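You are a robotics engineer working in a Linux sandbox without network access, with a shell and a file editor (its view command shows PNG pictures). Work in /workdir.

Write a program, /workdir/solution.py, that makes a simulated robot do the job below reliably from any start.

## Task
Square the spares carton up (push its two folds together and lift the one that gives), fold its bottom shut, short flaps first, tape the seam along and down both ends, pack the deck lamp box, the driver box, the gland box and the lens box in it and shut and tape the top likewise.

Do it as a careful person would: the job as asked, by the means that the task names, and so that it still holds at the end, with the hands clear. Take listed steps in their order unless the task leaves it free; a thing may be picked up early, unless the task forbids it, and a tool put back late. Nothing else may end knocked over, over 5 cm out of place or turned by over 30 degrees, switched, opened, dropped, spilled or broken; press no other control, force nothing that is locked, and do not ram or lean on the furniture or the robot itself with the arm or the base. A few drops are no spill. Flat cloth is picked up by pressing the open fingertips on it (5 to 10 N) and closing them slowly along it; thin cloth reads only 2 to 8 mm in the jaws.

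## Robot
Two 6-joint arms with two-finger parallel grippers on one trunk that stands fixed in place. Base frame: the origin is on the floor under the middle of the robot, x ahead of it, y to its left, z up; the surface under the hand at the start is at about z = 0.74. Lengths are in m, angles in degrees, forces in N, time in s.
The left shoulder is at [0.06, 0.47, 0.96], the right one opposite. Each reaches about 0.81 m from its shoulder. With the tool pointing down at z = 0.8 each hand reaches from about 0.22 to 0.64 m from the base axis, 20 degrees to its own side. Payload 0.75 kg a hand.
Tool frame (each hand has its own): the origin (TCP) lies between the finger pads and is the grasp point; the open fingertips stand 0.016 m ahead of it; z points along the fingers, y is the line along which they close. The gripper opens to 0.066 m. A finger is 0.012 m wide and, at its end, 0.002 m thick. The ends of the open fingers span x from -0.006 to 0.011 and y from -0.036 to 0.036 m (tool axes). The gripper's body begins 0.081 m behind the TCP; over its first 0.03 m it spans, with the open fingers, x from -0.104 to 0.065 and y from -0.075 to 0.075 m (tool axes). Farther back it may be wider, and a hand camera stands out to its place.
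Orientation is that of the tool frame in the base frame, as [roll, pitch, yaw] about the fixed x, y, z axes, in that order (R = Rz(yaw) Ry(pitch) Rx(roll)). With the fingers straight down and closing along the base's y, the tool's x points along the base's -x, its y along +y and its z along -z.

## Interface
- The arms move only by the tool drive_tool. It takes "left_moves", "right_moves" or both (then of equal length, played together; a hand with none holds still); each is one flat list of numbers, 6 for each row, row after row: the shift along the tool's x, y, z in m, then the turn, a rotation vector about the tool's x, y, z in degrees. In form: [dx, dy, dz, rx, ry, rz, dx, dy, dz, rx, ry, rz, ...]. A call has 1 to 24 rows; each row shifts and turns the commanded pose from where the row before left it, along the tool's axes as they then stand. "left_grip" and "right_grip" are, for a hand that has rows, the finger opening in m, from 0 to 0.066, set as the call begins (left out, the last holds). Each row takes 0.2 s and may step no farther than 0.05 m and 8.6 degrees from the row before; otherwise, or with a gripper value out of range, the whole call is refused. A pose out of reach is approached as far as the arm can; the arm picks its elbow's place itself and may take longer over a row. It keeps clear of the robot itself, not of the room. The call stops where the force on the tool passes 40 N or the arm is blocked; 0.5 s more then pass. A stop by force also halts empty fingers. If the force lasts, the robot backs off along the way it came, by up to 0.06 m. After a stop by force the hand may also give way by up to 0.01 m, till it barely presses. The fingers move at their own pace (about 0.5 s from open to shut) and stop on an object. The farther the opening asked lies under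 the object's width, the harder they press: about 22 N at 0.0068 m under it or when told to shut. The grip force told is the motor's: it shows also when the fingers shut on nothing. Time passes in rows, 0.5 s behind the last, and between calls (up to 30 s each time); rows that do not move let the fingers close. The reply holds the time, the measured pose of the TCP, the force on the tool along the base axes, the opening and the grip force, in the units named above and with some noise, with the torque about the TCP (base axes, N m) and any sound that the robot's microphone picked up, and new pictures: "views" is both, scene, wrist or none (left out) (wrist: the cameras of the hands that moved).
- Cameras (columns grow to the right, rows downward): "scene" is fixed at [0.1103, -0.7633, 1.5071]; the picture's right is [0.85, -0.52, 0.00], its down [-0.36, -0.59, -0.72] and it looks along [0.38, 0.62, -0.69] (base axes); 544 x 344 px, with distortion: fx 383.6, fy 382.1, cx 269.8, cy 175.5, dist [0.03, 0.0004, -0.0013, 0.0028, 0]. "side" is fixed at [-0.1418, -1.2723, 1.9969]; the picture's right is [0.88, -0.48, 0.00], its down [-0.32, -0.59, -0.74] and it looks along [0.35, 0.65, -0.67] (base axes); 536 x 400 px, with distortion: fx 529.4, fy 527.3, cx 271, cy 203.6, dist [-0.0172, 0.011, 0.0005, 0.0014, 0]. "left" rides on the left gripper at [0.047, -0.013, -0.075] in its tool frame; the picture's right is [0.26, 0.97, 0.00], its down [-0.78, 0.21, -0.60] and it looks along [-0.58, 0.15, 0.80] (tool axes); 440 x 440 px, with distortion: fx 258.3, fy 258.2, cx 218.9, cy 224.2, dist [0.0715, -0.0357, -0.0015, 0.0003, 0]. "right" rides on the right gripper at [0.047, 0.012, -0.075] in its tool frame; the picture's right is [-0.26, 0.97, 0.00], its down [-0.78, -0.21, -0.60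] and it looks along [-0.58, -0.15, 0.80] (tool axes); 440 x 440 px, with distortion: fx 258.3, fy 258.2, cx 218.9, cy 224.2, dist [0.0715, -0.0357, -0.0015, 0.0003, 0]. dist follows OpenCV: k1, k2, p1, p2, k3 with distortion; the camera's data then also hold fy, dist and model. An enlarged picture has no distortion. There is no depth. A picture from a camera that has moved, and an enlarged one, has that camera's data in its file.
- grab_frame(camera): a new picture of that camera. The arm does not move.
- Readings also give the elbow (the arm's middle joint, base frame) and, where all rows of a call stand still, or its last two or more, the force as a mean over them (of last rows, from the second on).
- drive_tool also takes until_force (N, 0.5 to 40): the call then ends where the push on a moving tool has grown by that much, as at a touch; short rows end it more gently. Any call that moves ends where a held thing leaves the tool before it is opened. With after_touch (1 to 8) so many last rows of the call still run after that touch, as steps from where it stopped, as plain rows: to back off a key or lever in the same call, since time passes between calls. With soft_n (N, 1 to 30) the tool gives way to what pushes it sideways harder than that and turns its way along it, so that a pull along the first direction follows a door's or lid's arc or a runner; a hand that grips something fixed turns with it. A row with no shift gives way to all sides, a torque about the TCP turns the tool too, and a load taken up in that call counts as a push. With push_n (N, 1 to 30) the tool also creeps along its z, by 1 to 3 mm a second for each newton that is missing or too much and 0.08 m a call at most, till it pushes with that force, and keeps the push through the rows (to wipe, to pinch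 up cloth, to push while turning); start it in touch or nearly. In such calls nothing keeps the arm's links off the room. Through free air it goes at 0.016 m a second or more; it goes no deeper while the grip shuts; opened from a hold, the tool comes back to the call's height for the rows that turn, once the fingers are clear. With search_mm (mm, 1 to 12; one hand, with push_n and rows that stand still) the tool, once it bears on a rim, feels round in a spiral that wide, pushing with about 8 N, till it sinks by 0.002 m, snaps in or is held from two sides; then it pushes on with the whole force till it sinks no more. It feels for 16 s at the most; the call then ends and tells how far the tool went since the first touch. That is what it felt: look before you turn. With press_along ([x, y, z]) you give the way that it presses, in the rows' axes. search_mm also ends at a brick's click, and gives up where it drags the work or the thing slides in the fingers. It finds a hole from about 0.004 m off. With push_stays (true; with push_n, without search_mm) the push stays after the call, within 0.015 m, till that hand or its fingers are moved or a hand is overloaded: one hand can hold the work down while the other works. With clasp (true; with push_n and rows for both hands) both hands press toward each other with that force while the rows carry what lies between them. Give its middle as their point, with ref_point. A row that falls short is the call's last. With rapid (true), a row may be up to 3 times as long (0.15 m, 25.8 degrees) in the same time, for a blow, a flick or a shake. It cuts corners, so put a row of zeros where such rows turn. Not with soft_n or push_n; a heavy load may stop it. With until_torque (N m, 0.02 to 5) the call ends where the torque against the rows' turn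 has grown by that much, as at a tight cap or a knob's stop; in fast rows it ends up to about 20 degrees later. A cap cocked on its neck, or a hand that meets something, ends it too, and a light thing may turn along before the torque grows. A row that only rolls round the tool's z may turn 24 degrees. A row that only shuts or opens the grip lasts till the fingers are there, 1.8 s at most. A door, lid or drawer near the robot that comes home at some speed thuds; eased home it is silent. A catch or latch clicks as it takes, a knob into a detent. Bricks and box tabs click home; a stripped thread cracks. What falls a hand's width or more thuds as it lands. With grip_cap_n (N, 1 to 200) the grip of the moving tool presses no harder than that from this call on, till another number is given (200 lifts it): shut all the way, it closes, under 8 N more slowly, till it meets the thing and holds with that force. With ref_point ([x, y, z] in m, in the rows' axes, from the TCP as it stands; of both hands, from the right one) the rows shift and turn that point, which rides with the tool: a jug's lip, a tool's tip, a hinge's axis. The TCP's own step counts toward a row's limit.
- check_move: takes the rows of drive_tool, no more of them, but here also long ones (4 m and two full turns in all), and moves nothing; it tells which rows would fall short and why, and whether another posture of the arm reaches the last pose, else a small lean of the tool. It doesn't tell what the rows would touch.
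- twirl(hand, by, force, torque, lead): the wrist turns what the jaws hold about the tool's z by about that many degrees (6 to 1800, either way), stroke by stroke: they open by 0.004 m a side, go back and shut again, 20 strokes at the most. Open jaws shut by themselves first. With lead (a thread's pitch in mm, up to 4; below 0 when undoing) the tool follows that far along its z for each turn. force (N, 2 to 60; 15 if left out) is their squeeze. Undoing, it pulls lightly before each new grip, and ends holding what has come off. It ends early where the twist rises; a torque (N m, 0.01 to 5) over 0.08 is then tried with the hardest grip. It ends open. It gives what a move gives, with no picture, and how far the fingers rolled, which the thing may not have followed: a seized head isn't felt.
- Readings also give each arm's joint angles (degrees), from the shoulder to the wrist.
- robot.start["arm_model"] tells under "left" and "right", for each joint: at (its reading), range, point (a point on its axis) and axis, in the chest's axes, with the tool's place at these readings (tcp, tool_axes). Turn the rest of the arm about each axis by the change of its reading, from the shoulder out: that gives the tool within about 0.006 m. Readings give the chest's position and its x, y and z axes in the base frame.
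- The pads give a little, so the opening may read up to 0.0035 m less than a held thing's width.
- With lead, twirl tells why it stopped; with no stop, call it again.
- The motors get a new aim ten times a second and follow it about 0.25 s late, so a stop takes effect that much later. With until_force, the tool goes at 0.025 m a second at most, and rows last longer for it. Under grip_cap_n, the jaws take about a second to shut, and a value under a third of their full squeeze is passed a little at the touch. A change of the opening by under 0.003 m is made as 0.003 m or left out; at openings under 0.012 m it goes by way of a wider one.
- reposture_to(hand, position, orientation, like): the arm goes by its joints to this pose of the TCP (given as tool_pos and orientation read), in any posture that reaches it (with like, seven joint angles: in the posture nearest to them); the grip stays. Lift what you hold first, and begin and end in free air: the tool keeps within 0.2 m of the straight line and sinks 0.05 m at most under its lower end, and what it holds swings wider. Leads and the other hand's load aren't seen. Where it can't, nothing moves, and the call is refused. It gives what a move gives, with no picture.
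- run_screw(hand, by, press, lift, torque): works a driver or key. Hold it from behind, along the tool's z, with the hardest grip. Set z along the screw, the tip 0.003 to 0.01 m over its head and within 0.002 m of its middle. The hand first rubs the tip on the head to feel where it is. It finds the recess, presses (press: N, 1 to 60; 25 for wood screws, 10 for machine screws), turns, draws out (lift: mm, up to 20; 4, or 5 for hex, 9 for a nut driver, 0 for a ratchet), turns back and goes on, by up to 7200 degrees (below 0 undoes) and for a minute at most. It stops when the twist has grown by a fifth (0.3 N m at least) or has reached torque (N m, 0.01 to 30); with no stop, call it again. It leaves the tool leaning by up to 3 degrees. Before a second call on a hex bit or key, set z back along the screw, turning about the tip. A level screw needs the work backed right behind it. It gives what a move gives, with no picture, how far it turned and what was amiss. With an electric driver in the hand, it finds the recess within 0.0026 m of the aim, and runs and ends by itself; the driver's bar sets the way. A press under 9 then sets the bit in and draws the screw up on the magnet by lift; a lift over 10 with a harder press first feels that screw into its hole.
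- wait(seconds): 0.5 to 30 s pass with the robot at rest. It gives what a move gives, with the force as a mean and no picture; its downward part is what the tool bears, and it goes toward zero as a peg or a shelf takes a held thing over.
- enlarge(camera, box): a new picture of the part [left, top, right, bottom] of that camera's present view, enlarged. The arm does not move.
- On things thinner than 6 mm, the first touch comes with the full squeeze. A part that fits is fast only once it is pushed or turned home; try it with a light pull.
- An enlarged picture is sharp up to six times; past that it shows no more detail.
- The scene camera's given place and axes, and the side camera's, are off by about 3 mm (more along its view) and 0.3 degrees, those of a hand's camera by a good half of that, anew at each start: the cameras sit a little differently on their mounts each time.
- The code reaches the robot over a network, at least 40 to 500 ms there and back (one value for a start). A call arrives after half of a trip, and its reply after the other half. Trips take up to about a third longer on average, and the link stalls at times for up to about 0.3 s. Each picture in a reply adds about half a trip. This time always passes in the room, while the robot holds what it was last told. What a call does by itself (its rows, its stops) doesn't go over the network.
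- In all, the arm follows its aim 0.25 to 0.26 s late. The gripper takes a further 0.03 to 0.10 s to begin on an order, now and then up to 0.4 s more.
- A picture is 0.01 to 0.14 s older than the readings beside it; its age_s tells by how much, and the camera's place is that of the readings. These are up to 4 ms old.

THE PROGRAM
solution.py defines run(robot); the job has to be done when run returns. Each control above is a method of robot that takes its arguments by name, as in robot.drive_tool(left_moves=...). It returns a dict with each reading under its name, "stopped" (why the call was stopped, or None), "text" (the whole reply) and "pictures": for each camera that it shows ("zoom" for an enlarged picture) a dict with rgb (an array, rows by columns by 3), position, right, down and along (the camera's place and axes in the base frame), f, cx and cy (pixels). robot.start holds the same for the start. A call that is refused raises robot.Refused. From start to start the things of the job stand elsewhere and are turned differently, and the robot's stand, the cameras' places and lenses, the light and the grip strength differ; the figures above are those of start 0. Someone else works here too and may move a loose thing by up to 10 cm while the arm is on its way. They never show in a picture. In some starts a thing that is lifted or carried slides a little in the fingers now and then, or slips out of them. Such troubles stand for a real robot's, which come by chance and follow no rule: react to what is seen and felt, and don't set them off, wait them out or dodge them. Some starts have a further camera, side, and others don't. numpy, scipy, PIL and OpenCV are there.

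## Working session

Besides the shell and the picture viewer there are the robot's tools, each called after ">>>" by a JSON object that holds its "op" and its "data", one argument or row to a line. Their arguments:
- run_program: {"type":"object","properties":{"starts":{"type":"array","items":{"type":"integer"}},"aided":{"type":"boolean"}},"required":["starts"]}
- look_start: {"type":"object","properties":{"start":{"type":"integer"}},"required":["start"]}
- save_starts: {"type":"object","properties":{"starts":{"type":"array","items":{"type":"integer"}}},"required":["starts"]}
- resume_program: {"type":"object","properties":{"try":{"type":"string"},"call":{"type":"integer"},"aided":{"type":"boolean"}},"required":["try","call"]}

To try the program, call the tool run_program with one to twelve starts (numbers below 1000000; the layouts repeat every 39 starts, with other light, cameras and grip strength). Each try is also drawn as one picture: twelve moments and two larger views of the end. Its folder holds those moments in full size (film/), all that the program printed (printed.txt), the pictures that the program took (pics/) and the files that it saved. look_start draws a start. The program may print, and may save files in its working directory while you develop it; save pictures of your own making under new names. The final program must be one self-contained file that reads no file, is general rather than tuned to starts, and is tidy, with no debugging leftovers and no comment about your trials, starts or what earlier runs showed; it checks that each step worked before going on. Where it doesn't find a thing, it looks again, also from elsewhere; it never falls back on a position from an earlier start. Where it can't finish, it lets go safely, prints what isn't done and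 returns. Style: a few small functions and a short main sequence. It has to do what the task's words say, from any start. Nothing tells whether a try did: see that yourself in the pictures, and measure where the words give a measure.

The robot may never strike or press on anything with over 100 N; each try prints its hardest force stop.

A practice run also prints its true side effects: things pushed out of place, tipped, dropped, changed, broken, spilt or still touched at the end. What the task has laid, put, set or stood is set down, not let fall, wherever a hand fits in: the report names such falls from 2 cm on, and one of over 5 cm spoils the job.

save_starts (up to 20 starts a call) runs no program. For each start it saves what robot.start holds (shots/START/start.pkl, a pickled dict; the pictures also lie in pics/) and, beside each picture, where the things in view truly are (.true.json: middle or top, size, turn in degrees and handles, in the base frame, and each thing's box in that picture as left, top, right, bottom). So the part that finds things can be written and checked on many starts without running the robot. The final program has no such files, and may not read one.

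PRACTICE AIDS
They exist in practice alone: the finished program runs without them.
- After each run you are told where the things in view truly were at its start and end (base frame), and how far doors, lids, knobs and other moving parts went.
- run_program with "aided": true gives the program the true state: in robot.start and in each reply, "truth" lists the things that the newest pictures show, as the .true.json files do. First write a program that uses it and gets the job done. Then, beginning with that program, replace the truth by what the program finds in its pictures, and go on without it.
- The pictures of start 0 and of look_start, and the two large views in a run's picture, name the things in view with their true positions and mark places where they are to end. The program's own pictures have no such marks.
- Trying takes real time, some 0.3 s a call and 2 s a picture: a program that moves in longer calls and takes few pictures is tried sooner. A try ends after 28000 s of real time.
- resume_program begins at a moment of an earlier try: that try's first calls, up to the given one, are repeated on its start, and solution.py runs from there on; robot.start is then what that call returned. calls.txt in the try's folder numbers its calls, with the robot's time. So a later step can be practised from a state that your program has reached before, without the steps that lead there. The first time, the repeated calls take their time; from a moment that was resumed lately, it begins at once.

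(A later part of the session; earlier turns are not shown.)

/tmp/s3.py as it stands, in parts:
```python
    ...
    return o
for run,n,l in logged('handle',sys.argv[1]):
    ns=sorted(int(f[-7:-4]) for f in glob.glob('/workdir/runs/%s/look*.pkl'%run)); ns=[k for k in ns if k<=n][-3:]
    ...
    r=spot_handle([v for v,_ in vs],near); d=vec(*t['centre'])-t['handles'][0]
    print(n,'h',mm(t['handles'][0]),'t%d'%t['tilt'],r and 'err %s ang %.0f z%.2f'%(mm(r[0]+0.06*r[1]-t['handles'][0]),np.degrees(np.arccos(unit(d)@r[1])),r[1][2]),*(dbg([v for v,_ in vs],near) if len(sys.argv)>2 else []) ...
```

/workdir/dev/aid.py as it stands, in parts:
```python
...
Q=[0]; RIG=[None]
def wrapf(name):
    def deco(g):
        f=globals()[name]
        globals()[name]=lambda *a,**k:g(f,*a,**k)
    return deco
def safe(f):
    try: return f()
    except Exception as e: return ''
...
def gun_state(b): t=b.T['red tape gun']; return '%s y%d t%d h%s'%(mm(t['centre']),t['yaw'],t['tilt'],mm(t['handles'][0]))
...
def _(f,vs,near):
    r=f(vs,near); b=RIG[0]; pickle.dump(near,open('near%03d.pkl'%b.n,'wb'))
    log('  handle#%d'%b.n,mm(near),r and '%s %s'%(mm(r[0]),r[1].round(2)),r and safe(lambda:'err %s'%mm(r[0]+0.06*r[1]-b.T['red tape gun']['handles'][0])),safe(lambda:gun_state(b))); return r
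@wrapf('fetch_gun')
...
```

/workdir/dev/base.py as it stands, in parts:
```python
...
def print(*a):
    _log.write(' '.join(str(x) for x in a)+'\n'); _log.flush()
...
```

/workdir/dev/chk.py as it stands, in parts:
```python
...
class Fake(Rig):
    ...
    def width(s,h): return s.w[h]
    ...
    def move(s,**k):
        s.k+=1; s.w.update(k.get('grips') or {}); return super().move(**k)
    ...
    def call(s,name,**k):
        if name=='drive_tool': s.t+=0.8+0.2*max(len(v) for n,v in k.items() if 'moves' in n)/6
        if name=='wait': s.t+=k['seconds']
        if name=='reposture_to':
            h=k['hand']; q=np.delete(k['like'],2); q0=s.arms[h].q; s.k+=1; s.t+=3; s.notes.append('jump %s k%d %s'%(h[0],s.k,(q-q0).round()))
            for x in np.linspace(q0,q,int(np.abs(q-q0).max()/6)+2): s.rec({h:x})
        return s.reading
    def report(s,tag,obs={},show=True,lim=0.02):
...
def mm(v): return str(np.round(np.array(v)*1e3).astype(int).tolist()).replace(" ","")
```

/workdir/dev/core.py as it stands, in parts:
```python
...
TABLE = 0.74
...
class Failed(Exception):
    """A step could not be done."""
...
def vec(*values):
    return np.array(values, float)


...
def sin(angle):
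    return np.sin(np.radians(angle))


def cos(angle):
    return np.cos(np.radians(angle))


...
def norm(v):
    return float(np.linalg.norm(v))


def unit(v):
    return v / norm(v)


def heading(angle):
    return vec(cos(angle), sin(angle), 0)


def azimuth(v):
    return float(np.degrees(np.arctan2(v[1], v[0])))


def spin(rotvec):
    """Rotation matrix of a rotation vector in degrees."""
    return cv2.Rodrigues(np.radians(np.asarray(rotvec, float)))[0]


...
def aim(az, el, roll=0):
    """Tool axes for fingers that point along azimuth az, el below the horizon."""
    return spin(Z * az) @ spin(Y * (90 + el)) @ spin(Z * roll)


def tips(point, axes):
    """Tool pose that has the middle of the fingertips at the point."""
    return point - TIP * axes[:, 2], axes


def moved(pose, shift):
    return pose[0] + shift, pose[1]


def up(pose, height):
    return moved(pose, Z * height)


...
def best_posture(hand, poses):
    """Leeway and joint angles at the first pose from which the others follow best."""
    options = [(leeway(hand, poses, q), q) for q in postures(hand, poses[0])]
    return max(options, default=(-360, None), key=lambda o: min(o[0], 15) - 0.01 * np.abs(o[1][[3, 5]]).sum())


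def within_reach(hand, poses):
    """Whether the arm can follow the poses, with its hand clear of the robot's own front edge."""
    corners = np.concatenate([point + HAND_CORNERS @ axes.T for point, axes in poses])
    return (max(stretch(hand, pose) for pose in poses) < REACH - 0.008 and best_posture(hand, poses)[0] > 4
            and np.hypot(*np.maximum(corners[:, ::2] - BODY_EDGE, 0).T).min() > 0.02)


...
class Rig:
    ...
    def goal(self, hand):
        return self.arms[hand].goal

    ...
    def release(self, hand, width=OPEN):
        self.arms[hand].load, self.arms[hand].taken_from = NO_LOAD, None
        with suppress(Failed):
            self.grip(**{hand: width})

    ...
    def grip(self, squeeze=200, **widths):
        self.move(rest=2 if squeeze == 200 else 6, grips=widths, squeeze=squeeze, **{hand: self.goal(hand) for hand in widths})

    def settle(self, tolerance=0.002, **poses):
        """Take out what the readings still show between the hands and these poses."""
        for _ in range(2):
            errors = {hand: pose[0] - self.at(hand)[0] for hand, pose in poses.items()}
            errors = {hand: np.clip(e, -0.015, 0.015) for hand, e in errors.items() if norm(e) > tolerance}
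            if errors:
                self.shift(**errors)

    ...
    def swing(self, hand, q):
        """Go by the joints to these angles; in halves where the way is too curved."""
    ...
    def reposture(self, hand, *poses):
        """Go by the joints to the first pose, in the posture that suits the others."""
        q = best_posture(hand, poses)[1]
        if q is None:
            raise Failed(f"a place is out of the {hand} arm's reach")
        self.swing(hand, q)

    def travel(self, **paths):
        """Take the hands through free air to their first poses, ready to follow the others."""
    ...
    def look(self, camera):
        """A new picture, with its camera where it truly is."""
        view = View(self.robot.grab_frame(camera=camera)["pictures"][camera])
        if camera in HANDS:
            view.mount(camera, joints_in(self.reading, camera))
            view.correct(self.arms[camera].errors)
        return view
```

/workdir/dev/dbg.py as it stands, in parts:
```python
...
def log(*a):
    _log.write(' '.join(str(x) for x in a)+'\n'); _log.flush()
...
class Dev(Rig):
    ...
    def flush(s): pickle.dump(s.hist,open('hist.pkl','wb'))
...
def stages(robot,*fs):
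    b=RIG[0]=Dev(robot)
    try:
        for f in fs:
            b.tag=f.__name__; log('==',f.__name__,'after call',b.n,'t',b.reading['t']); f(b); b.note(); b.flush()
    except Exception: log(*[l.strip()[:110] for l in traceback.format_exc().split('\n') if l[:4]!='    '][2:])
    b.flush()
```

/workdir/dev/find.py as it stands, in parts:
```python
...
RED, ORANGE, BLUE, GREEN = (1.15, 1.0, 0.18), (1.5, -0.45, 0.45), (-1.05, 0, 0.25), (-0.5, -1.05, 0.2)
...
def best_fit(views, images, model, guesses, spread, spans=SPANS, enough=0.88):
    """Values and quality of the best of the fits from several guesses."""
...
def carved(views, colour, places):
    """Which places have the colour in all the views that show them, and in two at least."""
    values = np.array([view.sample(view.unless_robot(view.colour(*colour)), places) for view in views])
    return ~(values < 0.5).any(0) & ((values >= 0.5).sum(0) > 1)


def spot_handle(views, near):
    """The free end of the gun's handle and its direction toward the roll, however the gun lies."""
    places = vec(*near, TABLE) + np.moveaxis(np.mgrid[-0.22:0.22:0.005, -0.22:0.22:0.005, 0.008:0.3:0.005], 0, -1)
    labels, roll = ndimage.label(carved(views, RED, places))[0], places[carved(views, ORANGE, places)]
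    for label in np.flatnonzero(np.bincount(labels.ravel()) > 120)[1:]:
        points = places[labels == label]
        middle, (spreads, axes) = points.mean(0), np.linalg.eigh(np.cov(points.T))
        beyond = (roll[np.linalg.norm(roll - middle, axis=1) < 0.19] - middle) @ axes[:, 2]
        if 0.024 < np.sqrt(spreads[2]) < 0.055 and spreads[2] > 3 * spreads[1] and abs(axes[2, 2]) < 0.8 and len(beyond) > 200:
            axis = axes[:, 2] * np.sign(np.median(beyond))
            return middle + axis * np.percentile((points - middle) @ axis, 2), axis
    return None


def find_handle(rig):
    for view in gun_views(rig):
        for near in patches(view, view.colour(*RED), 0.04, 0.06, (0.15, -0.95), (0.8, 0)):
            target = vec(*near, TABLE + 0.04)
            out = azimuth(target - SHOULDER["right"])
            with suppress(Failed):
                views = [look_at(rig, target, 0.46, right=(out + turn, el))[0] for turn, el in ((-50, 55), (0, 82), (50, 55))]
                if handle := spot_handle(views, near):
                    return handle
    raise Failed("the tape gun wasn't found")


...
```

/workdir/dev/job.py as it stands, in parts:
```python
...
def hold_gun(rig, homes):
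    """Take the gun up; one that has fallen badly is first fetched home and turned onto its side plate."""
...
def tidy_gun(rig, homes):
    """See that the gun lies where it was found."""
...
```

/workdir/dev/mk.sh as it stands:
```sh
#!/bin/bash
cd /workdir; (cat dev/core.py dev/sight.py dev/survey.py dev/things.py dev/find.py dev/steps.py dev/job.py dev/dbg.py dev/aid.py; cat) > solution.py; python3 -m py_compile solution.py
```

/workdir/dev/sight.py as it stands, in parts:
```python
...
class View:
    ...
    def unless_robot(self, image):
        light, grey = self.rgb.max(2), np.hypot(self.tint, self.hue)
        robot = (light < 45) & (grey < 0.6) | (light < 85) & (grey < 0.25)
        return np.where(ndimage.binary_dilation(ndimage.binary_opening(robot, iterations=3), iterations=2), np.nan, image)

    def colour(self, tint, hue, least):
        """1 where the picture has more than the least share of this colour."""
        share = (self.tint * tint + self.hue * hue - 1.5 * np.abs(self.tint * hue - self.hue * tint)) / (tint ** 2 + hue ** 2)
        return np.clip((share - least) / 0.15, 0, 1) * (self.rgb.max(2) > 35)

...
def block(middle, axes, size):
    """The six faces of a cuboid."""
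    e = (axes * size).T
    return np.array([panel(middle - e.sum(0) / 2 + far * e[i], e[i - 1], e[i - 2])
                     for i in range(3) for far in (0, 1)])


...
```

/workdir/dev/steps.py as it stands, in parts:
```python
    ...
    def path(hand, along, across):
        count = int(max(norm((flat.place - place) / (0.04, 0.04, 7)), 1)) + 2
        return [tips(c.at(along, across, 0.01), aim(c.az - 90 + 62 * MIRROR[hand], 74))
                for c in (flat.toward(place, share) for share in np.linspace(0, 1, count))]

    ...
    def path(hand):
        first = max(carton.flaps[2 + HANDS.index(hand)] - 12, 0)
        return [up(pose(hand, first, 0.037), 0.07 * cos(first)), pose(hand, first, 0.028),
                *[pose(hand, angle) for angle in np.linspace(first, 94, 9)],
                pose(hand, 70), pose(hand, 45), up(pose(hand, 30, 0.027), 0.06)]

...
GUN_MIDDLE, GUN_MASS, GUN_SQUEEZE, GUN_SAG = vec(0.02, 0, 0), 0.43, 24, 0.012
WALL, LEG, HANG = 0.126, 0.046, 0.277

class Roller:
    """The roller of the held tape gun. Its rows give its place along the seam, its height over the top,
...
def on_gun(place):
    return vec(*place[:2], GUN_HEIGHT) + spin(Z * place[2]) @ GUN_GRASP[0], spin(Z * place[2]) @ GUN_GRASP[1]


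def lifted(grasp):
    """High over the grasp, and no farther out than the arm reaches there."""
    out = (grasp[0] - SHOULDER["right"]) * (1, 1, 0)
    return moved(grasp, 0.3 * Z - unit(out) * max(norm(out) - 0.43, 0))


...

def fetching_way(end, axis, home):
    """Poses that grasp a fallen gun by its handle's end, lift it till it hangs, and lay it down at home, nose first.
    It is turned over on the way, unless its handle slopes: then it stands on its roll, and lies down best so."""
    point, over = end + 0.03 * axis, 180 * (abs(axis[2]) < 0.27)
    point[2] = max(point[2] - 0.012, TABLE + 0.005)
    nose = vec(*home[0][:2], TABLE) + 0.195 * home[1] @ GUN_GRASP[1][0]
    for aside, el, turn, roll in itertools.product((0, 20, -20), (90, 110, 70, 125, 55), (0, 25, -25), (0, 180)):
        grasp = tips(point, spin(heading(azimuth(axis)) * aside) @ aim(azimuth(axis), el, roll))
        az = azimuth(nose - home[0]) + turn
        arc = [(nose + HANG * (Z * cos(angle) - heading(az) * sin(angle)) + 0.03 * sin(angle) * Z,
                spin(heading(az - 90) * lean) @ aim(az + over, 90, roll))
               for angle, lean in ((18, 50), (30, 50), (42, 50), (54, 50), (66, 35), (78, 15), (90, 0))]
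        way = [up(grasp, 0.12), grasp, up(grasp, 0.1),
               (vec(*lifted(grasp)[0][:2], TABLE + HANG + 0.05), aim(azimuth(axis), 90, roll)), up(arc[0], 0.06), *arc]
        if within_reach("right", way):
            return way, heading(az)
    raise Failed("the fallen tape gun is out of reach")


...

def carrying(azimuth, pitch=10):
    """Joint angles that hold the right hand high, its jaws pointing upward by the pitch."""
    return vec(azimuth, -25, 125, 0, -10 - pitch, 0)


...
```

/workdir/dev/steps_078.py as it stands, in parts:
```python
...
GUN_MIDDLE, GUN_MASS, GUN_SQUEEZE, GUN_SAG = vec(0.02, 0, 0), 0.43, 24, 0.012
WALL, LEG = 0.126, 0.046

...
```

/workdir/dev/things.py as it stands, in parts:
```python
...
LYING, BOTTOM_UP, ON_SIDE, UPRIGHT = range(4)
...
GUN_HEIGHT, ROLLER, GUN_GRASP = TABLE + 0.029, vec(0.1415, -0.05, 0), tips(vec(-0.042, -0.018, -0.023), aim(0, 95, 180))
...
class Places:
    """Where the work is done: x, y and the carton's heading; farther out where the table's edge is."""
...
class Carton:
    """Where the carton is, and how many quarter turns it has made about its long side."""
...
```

View /workdir/pics/t.png

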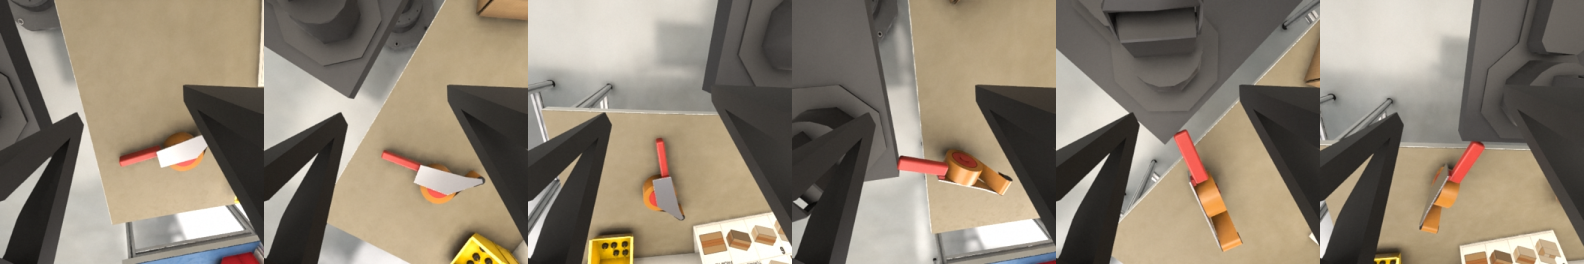

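```bash
cd /workdir/dev; python3 - <<'E'
s=open('find.py').read(); a=s.index('def spot_handle'); b=s.index('def find_handle')
s=s[:a]+'''def spot_handle(views, near):
    """The middle of the gun's handle and its direction toward the roll, however the gun lies."""
    def axes(values):
        return spin(Z * values[3]) @ spin(-Y * values[4]) @ spin(X * values[5])

    places = vec(*near, TABLE) + np.moveaxis(np.mgrid[-0.22:0.22:0.005, -0.22:0.22:0.005, -0.02:0.3:0.005], 0, -1)
    labels, roll = ndimage.label(carved(views, RED, places))[0], places[carved(views, ORANGE, places)]
    for label in np.flatnonzero(np.bincount(labels.ravel()) > 200)[1:]:
        points = places[labels == label]
        middle, (spreads, ways) = points.mean(0), np.linalg.eigh(np.cov(points.T))
        beside = roll[np.linalg.norm(roll - middle, axis=1) < 0.19] - middle
        if spreads[2] > 0.025 ** 2 and len(beside) > 30:
            way = ways[:, 2] * np.sign(np.median(beside @ ways[:, 2]))
            values, quality = best_fit(
                views, [view.unless_robot(view.colour(*RED)) for view in views],
                lambda values: block(values[:3], axes(values), (0.129, 0.022, 0.034)),
                [vec(*middle, azimuth(way), np.degrees(np.arcsin(way[2])), turn) for turn in (0, 90)],
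                vec(0.01, 0.01, 0.01, 10, 15, 15), (14, 8, 5, 4))
            if quality > 0.6:
                return values[:3], axes(values)[:, 0]
    return None


'''+s[b:]
open('find.py','w').write(s)
E
cd /workdir; python3 - <<'E'
s=open('/tmp/s3.py').read()
s=s.replace("r[0]+0.06*r[1]-","r[0]-0.0045*r[1]-").replace("r[1][2]),","r[1][2])+' q%.2f roll %.0f'%(LF[0][1],LF[0][0][5]),")
s=s.replace("for run,n,l in","LF=[0]; _bf=best_fit\ndef best_fit(*a,**k):\n    LF[0]=_bf(*a,**k); return LF[0]\nfor run,n,l in")
open('/tmp/s3.py','w').write(s)
E
time python3 /tmp/s3.py '0[78][90]*'
```

```text
259 h [661,-508,772] t90 err [4,-5,-7] ang 15 z0.42 q0.83 roll 84
287 h [335,-705,785] t135 None
297 h [335,-705,785] t135 None
305 h [335,-705,785] t135 None
327 h [335,-705,785] t135 None
337 h [335,-705,785] t135 None
345 h [335,-705,785] t135 None
367 h [335,-705,785] t135 None
377 h [335,-705,785] t135 None
385 h [335,-705,785] t135 None
407 h [335,-705,785] t135 None
417 h [335,-705,785] t135 None
425 h [335,-705,785] t135 None
447 h [335,-705,785] t135 None
457 h [335,-705,785] t135 None
465 h [335,-705,785] t135 None
487 h [335,-705,785] t135 None
497 h [335,-705,785] t135 None
505 h [335,-705,785] t135 None
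527 h [335,-705,785] t135 None
537 h [335,-705,785] t135 None
545 h [335,-705,785] t135 None
567 h [335,-705,785] t135 None
577 h [335,-705,785] t135 None
601 h [335,-705,785] t135 None
611 h [335,-705,785] t135 None
619 h [335,-705,785] t135 None
259 h [677,-407,769] t0 err [6,-5,-10] ang 11 z0.02 q0.88 roll -7
288 h [376,-689,761] t176 err [4,-7,-15] ang 10 z0.03 q0.87 roll -11
435 h [226,-608,743] t90 err [6,-4,-6] ang 12 z0.58 q0.83 roll 88
455 h [226,-608,743] t90 err [6,-4,-5] ang 13 z0.59 q0.82 roll 88
478 h [239,-582,749] t90 err [6,-4,-5] ang 10 z0.51 q0.92 roll 90
498 h [239,-582,749] t90 err [6,-4,-5] ang 10 z0.51 q0.90 roll 90
518 h [239,-582,749] t90 err [7,-4,-6] ang 10 z0.52 q0.87 roll 90
541 h [236,-582,829] t90 err [3,-4,-9] ang 11 z-0.05 q0.90 roll 90
569 h [377,-686,758] t90 err [3,-4,-9] ang 10 z0.13 q0.88 roll 80
599 h [351,-697,772] t90 err [1,-5,-6] ang 13 z0.40 q0.91 roll 88
628 h [382,-688,761] t176 err [4,-6,-17] ang 9 z0.06 q0.88 roll -9
634 h [382,-688,761] t176 None
642 h [382,-688,761] t176 err [4,-7,-17] ang 9 z0.06 q0.86 roll -8
650 h [382,-688,761] t176 err [4,-6,-16] ang 9 z0.05 q0.87 roll -8
656 h [382,-688,761] t176 None
664 h [382,-688,761] t176 err [4,-7,-17] ang 9 z0.06 q0.86 roll -9
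670 h [382,-688,761] t176 None
678 h [382,-688,761] t176 err [4,-7,-17] ang 9 z0.05 q0.87 roll -8
684 h [382,-688,761] t176 None
704 h [382,-688,761] t176 err [5,-7,-17] ang 9 z0.05 q0.87 roll -9
real	0m31.211s
user	0m29.713s
sys	0m1.653s
```

```bash
cd /workdir; cat >> /tmp/s3.py <<'E'
    if r:
        places = vec(*near, TABLE) + np.moveaxis(np.mgrid[-0.22:0.22:0.005, -0.22:0.22:0.005, -0.02:0.3:0.005], 0, -1)
        roll=places[carved([v for v,_ in vs], ORANGE, places)]-r[0]; roll=roll[np.linalg.norm(roll,axis=1)<0.19]; u=unit(np.cross(r[1],np.cross(Z,r[1])))
        print('      roll up %.0f'%(np.median(roll@u)*1e3))
E
python3 /tmp/s3.py '0[78][90]*' | grep -v None | cut -c1-60 | paste - - | head -13
```

```text
259 h [661,-508,772] t90 err [4,-5,-7] ang 15 z0.42 q0.83 ro	      roll up -22
259 h [677,-407,769] t0 err [6,-5,-10] ang 11 z0.02 q0.88 ro	      roll up 13
288 h [376,-689,761] t176 err [4,-7,-15] ang 10 z0.03 q0.87 	      roll up 34
435 h [226,-608,743] t90 err [6,-4,-6] ang 12 z0.58 q0.83 ro	      roll up -8
455 h [226,-608,743] t90 err [6,-4,-5] ang 13 z0.59 q0.82 ro	      roll up -9
478 h [239,-582,749] t90 err [6,-4,-5] ang 10 z0.51 q0.92 ro	      roll up 2
498 h [239,-582,749] t90 err [6,-4,-5] ang 10 z0.51 q0.90 ro	      roll up 2
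518 h [239,-582,749] t90 err [7,-4,-6] ang 10 z0.52 q0.87 ro	      roll up 0
541 h [236,-582,829] t90 err [3,-4,-9] ang 11 z-0.05 q0.90 r	      roll up 5
569 h [377,-686,758] t90 err [3,-4,-9] ang 10 z0.13 q0.88 ro	      roll up 45
599 h [351,-697,772] t90 err [1,-5,-6] ang 13 z0.40 q0.91 ro	      roll up -9
628 h [382,-688,761] t176 err [4,-6,-17] ang 9 z0.06 q0.88 r	      roll up 36
642 h [382,-688,761] t176 err [4,-7,-17] ang 9 z0.06 q0.86 r	      roll up 37
```

```bash
cd /workdir/dev; python3 - <<'E'
s=open('find.py').read()
s=s.replace('''"""The middle of the gun's handle and its direction toward the roll, however the gun lies."""''','''"""The middle and the axes of the gun's handle, the first toward the roll, however the gun lies."""''')
s=s.replace("return values[:3], axes(values)[:, 0]","return values[:3], axes(values)")
open('find.py','w').write(s)
s=open('steps.py').read(); a=s.index('def fetching_way'); b=s.index('def carrying')
s=s[:a]+'''def laying_way(nose, az, length, axes, on_edge):
    """Poses that put a hanging gun down nose first; one that stood on edge is then tipped toward a side."""
    rows = ((18, 50), (30, 50), (42, 50), (52, 50), (66, 35), (78, 15), (90, 0))[:4 if on_edge else None]
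    way = [(nose + length * (Z * cos(angle) - heading(az) * sin(angle)) + 0.027 * sin(angle) * Z,
            spin(heading(az - 90) * lean) @ axes) for angle, lean in rows]
    for tilt in [spin(heading(az) * angle) for angle in (-15, -30, -45) if on_edge]:
        way.append((nose + tilt @ (way[3][0] - nose) + 0.012 * Z, tilt @ way[3][1]))
    return [up(way[0], 0.06), *way]


def fetching_way(middle, axes, home):
    """Poses that grasp a fallen gun by its handle's end, lift it till it hangs, and lay it down at home.
    It is turned over on the way, unless its handle slopes: then it stands on its roll, and lies down best so."""
    ahead, over, on_edge = azimuth(axes[:, 0]), 180 * (abs(axes[2, 0]) < 0.27), abs(axes[2, 2]) < 0.7
    nose = vec(*home[0][:2], TABLE) + 0.195 * home[1] @ GUN_GRASP[1][0]
    for aside, el, back, turn, roll in itertools.product((0, 20, -20), (90, 108, 70, 55), (0.03, 0.005), (0, 25), (0, 180)):
        point, az = middle - back * axes[:, 0] - 0.015 * Z, azimuth(nose - home[0]) + turn
        grasp = tips(vec(*point[:2], max(point[2], TABLE + 0.003)), spin(heading(ahead) * aside) @ aim(ahead, el, roll))
        way = [up(grasp, 0.12), grasp, up(grasp, 0.1), (vec(*lifted(grasp)[0][:2], TABLE + 0.33), aim(ahead, 90, roll)),
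               *laying_way(nose, az, 0.242 + back, aim(az + over, 90, roll), on_edge)]
        if within_reach("right", way):
            return way
    raise Failed("the fallen tape gun is out of reach")


def fetch_gun(rig, home):
    way = fetching_way(*find_handle(rig), home)
    rig.travel(right=way)
    rig.move(right=way[1], step=0.02)
    rig.settle(right=way[1])
    rig.grip(right=0, squeeze=GUN_SQUEEZE)
    for poses, share in ((way[2:3], 0.5), (way[3:6], 1), (way[6:], 0.5)):
        if not 0.018 < rig.width("right") < 0.042:
            raise Failed("the tape gun's handle isn't in the fingers")
        rig.arms["right"].load = (share * GUN_MASS, vec(0, 0, 0))
        with suppress(Failed):
            rig.move(right=poses, step=0.015, turn=5)
    rig.release("right")
    back = moved(way[-1], -0.06 * way[-1][1][:, 2])
    rig.move(right=[back, up(back, 0.12)], step=0.02)


'''+s[b:]
s=s.replace("WALL, LEG, HANG = 0.126, 0.046, 0.277","WALL, LEG = 0.126, 0.046")
open('steps.py','w').write(s)
s=open('aid.py').read()
s=s.replace("r and '%s %s'%(mm(r[0]),r[1].round(2)),r and safe(lambda:'err %s'%mm(r[0]+0.06*r[1]-","r and '%s %s zz%.2f q%.2f'%(mm(r[0]),r[1][:,0].round(2),r[1][2,2],Q[0]),r and safe(lambda:'err %s'%mm(r[0]-0.0045*r[1][:,0]-")
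s=s.replace("globals()[name]=lambda *a,**k:g(f,*a,**k)","globals()[name]=lambda *a,**k:g(f,*a,**k); globals()[name].__name__=name")
open('aid.py','w').write(s)
E
cat > /tmp/c3.py <<'E'
exec(open('/workdir/dev/chk.py').read())
for hp_ in (vec(0.46,-0.64,19),vec(0.4,-0.5,5),vec(0.52,-0.57,35),vec(0.38,-0.66,-5)):
  home=on_gun(hp_); print(hp_)
  for edge in (0,90):
    for az in range(0,360,60):
        b=Fake(); b.w['right']=0.022
        try:
            way=fetching_way(vec(0.5,-0.4,0.76),spin(Z*az)@spin(X*edge),home); b.travel(right=way); back=moved(way[-1], -0.06 * way[-1][1][:, 2]); b.move(right=way[1:]+[back,up(back,0.12)]); b.notes=[]
            b.report('%d %d'%(edge,az),lim=0.012)
        except Failed as e: print(edge,az,e)
E
time timeout 500 python3 /tmp/c3.py 2>&1 | cut -c1-120
```

```text
[ 0.46 -0.64 19.  ]
0 0        t16 Rtip-table 5@2
0 60       t18 Rtip-table 5@2
0 120      t14 Rtip-table 5@2
0 180      t12 Rtip-table 5@2
0 240      t15 Rtip-table 5@2
0 300      t16 Rtip-table 5@2
90 0       t15 Rtip-table 5@2
90 60 the fallen tape gun is out of reach
90 120 the fallen tape gun is out of reach
90 180 the fallen tape gun is out of reach
90 240     t15 Rtip-table 5@2
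90 300     t14 Rtip-table 5@2
[ 0.4 -0.5  5. ]
0 0        t16 Rtip-table 5@2
0 60       t18 Rtip-table 5@2
0 120      t14 Rtip-table 5@2
0 180      t12 Rtip-table 5@2
0 240      t15 Rtip-table 5@2
0 300      t16 Rtip-table 5@2
90 0 the fallen tape gun is out of reach
90 60 the fallen tape gun is out of reach
90 120 the fallen tape gun is out of reach
90 180 the fallen tape gun is out of reach
90 240 the fallen tape gun is out of reach
90 300 the fallen tape gun is out of reach
[ 0.52 -0.57 35.  ]
0 0        t15 Rtip-table 5@2
0 60       t19 Rtip-table 5@2
0 120      t16 Rtip-table 5@2
0 180      t13 Rtip-table 5@2
0 240      t15 Rtip-table 5@2
0 300      t14 Rtip-table 5@2
90 0 a place is out of the right arm's reach
90 60 the fallen tape gun is out of reach
90 120 the fallen tape gun is out of reach
90 180 the fallen tape gun is out of reach
90 240 a place is out of the right arm's reach
90 300 a place is out of the right arm's reach
[ 0.38 -0.66 -5.  ]
0 0        t16 Rtip-table 5@2
0 60       t17 Rtip-table 5@2
0 120      t14 Rtip-table 5@2
0 180      t12 Rtip-table 5@2
0 240      t15 Rtip-table 5@2
0 300      t16 Rtip-table 5@2
90 0 a place is out of the right arm's reach
90 60 the fallen tape gun is out of reach
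90 120 the fallen tape gun is out of reach
90 180 the fallen tape gun is out of reach
90 240 a place is out of the right arm's reach
90 300 a place is out of the right arm's reach
real	0m31.458s
user	0m31.579s
sys	0m0.046s
```

```bash
cd /workdir/dev; python3 - <<'E'
s=open('steps.py').read(); a=s.index('def laying_way'); b=s.index('def fetch_gun')
s=s[:a]+'''def laying_way(nose, az, length, roll, on_edge):
    """Poses that put a hanging gun down, nose first: on a side if it stood on edge, else turned over."""
    rows = (((25, 25), (38, 38), (52, 52), (65, 65)) if on_edge
            else ((18, 50), (30, 50), (42, 50), (52, 50), (66, 35), (78, 15), (90, 0)))
    way = [(nose + length * (Z * cos(angle) - heading(az) * sin(angle)) + 0.027 * sin(angle) * Z,
            spin(heading(az - 90) * lean) @ aim(az + 180, 90, roll)) for angle, lean in rows]
    return [up(way[0], 0.06), *way]


def fetching_way(middle, axes, home):
    """Poses that grasp a fallen gun by its handle's end, lift it till it hangs, and lay it down at home."""
    ahead, on_edge = azimuth(axes[:, 0]), abs(axes[2, 2]) < 0.7
    nose = vec(*home[0][:2], TABLE) + 0.195 * home[1] @ GUN_GRASP[1][0]
    for aside, el, back, turn, roll, twist in itertools.product(
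            (0, 20, -20), (90, 108, 70, 55), (0.03, 0.005), (0, 30), (0, 180), (90, -90) if on_edge else [0]):
        point = middle - back * axes[:, 0] - 0.015 * Z
        grasp = tips(vec(*point[:2], max(point[2], TABLE + 0.003)), spin(heading(ahead) * aside) @ aim(ahead, el, roll))
        way = [up(grasp, 0.12), grasp, up(grasp, 0.1), (vec(*lifted(grasp)[0][:2], TABLE + 0.33), aim(ahead, 90, roll)),
               *laying_way(nose, azimuth(nose - home[0]) + turn, 0.242 + back, roll + twist, on_edge)]
        if within_reach("right", way):
            return way
    raise Failed("the fallen tape gun is out of reach")


'''+s[b:]
s=s.replace('''    back = moved(way[-1], -0.06 * way[-1][1][:, 2])
    rig.move(right=[back, up(back, 0.12)], step=0.02)
''','''    rig.move(right=moved(way[-1], 0.05 * Z - 0.06 * way[-1][1][:, 2]), step=0.02)
''')
open('steps.py','w').write(s)
E
sed -i 's/back=moved.*b.notes=\[\]/b.move(right=way[1:]+[moved(way[-1], 0.05 * Z - 0.06 * way[-1][1][:, 2])]); b.travel(right=[nearest_viewing_pose("right",vec(0.42,-0.6,TABLE),-10,64,0.44)]); b.notes=[n[:6] for n in b.notes]+["az%.0f"%azimuth(way[-3][1][:,2])]/' /tmp/c3.py; time timeout 500 python3 /tmp/c3.py 2>&1 | grep -v "^0 " | cut -c1-120
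```

```text
[ 0.46 -0.64 19.  ]
90 0       t14 Rtip-table 5@2 az19
90 60      t16 Rtip-table 5@2 az19
90 120     t14 Rtip-table 5@2 az19
90 180     t14 Rtip-table 5@2 az19
90 240     t16 Rtip-table 5@2 az19
90 300     t14 Rtip-table 5@2 az19
[ 0.4 -0.5  5. ]
90 0       t13 Rtip-table 5@2 az35
90 60      t15 Rtip-table 5@2 az35
90 120     t19 Rtip-table 5@2 az35
90 180     t13 Rtip-table 5@2 az35
90 240     t16 Rtip-table 5@2 az35
90 300     t14 Rtip-table 5@2 az35
[ 0.52 -0.57 35.  ]
90 0       t13 Rtip-table 5@2 az35
90 60      t15 Rtip-table 5@2 az35
90 120     t19 Rtip-table 5@2 az35
90 180     t13 Rtip-table 5@2 az35
90 240     t16 Rtip-table 5@2 az35
90 300     t14 Rtip-table 5@2 az35
[ 0.38 -0.66 -5.  ]
90 0       t15 Rtip-table 5@2 az-5
90 60      t17 Rtip-table 5@2 az-5
90 120     t15 Rtip-table 5@2 az-5
90 180     t15 Rtip-table 5@2 az-5
90 240     t17 Rtip-table 5@2 az-5
90 300     t15 Rtip-table 5@2 az-5
real	0m26.886s
user	0m26.946s
sys	0m0.076s
```

```bash
cd /workdir/dev; cat > /tmp/x1.py <<'E'
def s_drop(b):
    homes=[]; c=Carton(BOTTOM_UP,*Places(0.2).taping); rng=np.random.default_rng(int(abs(b.reading['left_tool_pos'][0]*1e4+b.reading['t']*100)))
    for k in range(4):
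        hold_gun(b,homes)
        try:
            if k%2:
                for _ in range(200):
                    yaw=rng.uniform(-180,180); R=spin(heading(yaw)*rng.choice([-75,75]))@spin(Z*yaw)
                    pose=(vec(rng.uniform(0.42,0.55),rng.uniform(-0.6,-0.45),0.94)+R@GUN_GRASP[0],R@GUN_GRASP[1])
                    if within_reach('right',[pose]): break
                b.reposture('right',up(pose,0.1)); b.move(right=pose)
            else:
                b.swing('right',carrying(0,58))
                roller=Roller(b,c,GUN_GRASP); q0=b.arms['right'].q; q1=best_posture('right',roller.path(roller.row, (-WALL, -LEG, -65, 6), (0, 0, 0, 0), (WALL, 0, 78, 15)))[1]
                s=rng.uniform(0.65,1); b.swing('right',q0+s*(q1-q0))
        except Failed as e: log('carry failed',e)
        b.release('right'); 
        with suppress(Failed): b.move(right=moved(b.goal('right'),-0.06*b.goal('right')[1][:,2]+0.06*Z))
        b.call('wait',seconds=2); b.look('scene'); log('DROP',k,gun_state(b),'#%d'%b.n); b.flush()
    tidy_gun(b,homes); log('TIDY',gun_state(b),'t%.0f'%b.reading['t'])
def run(robot): stages(robot,s_cal,s_drop)
E
./mk.sh < /tmp/x1.py
```

```text
(no output)
```

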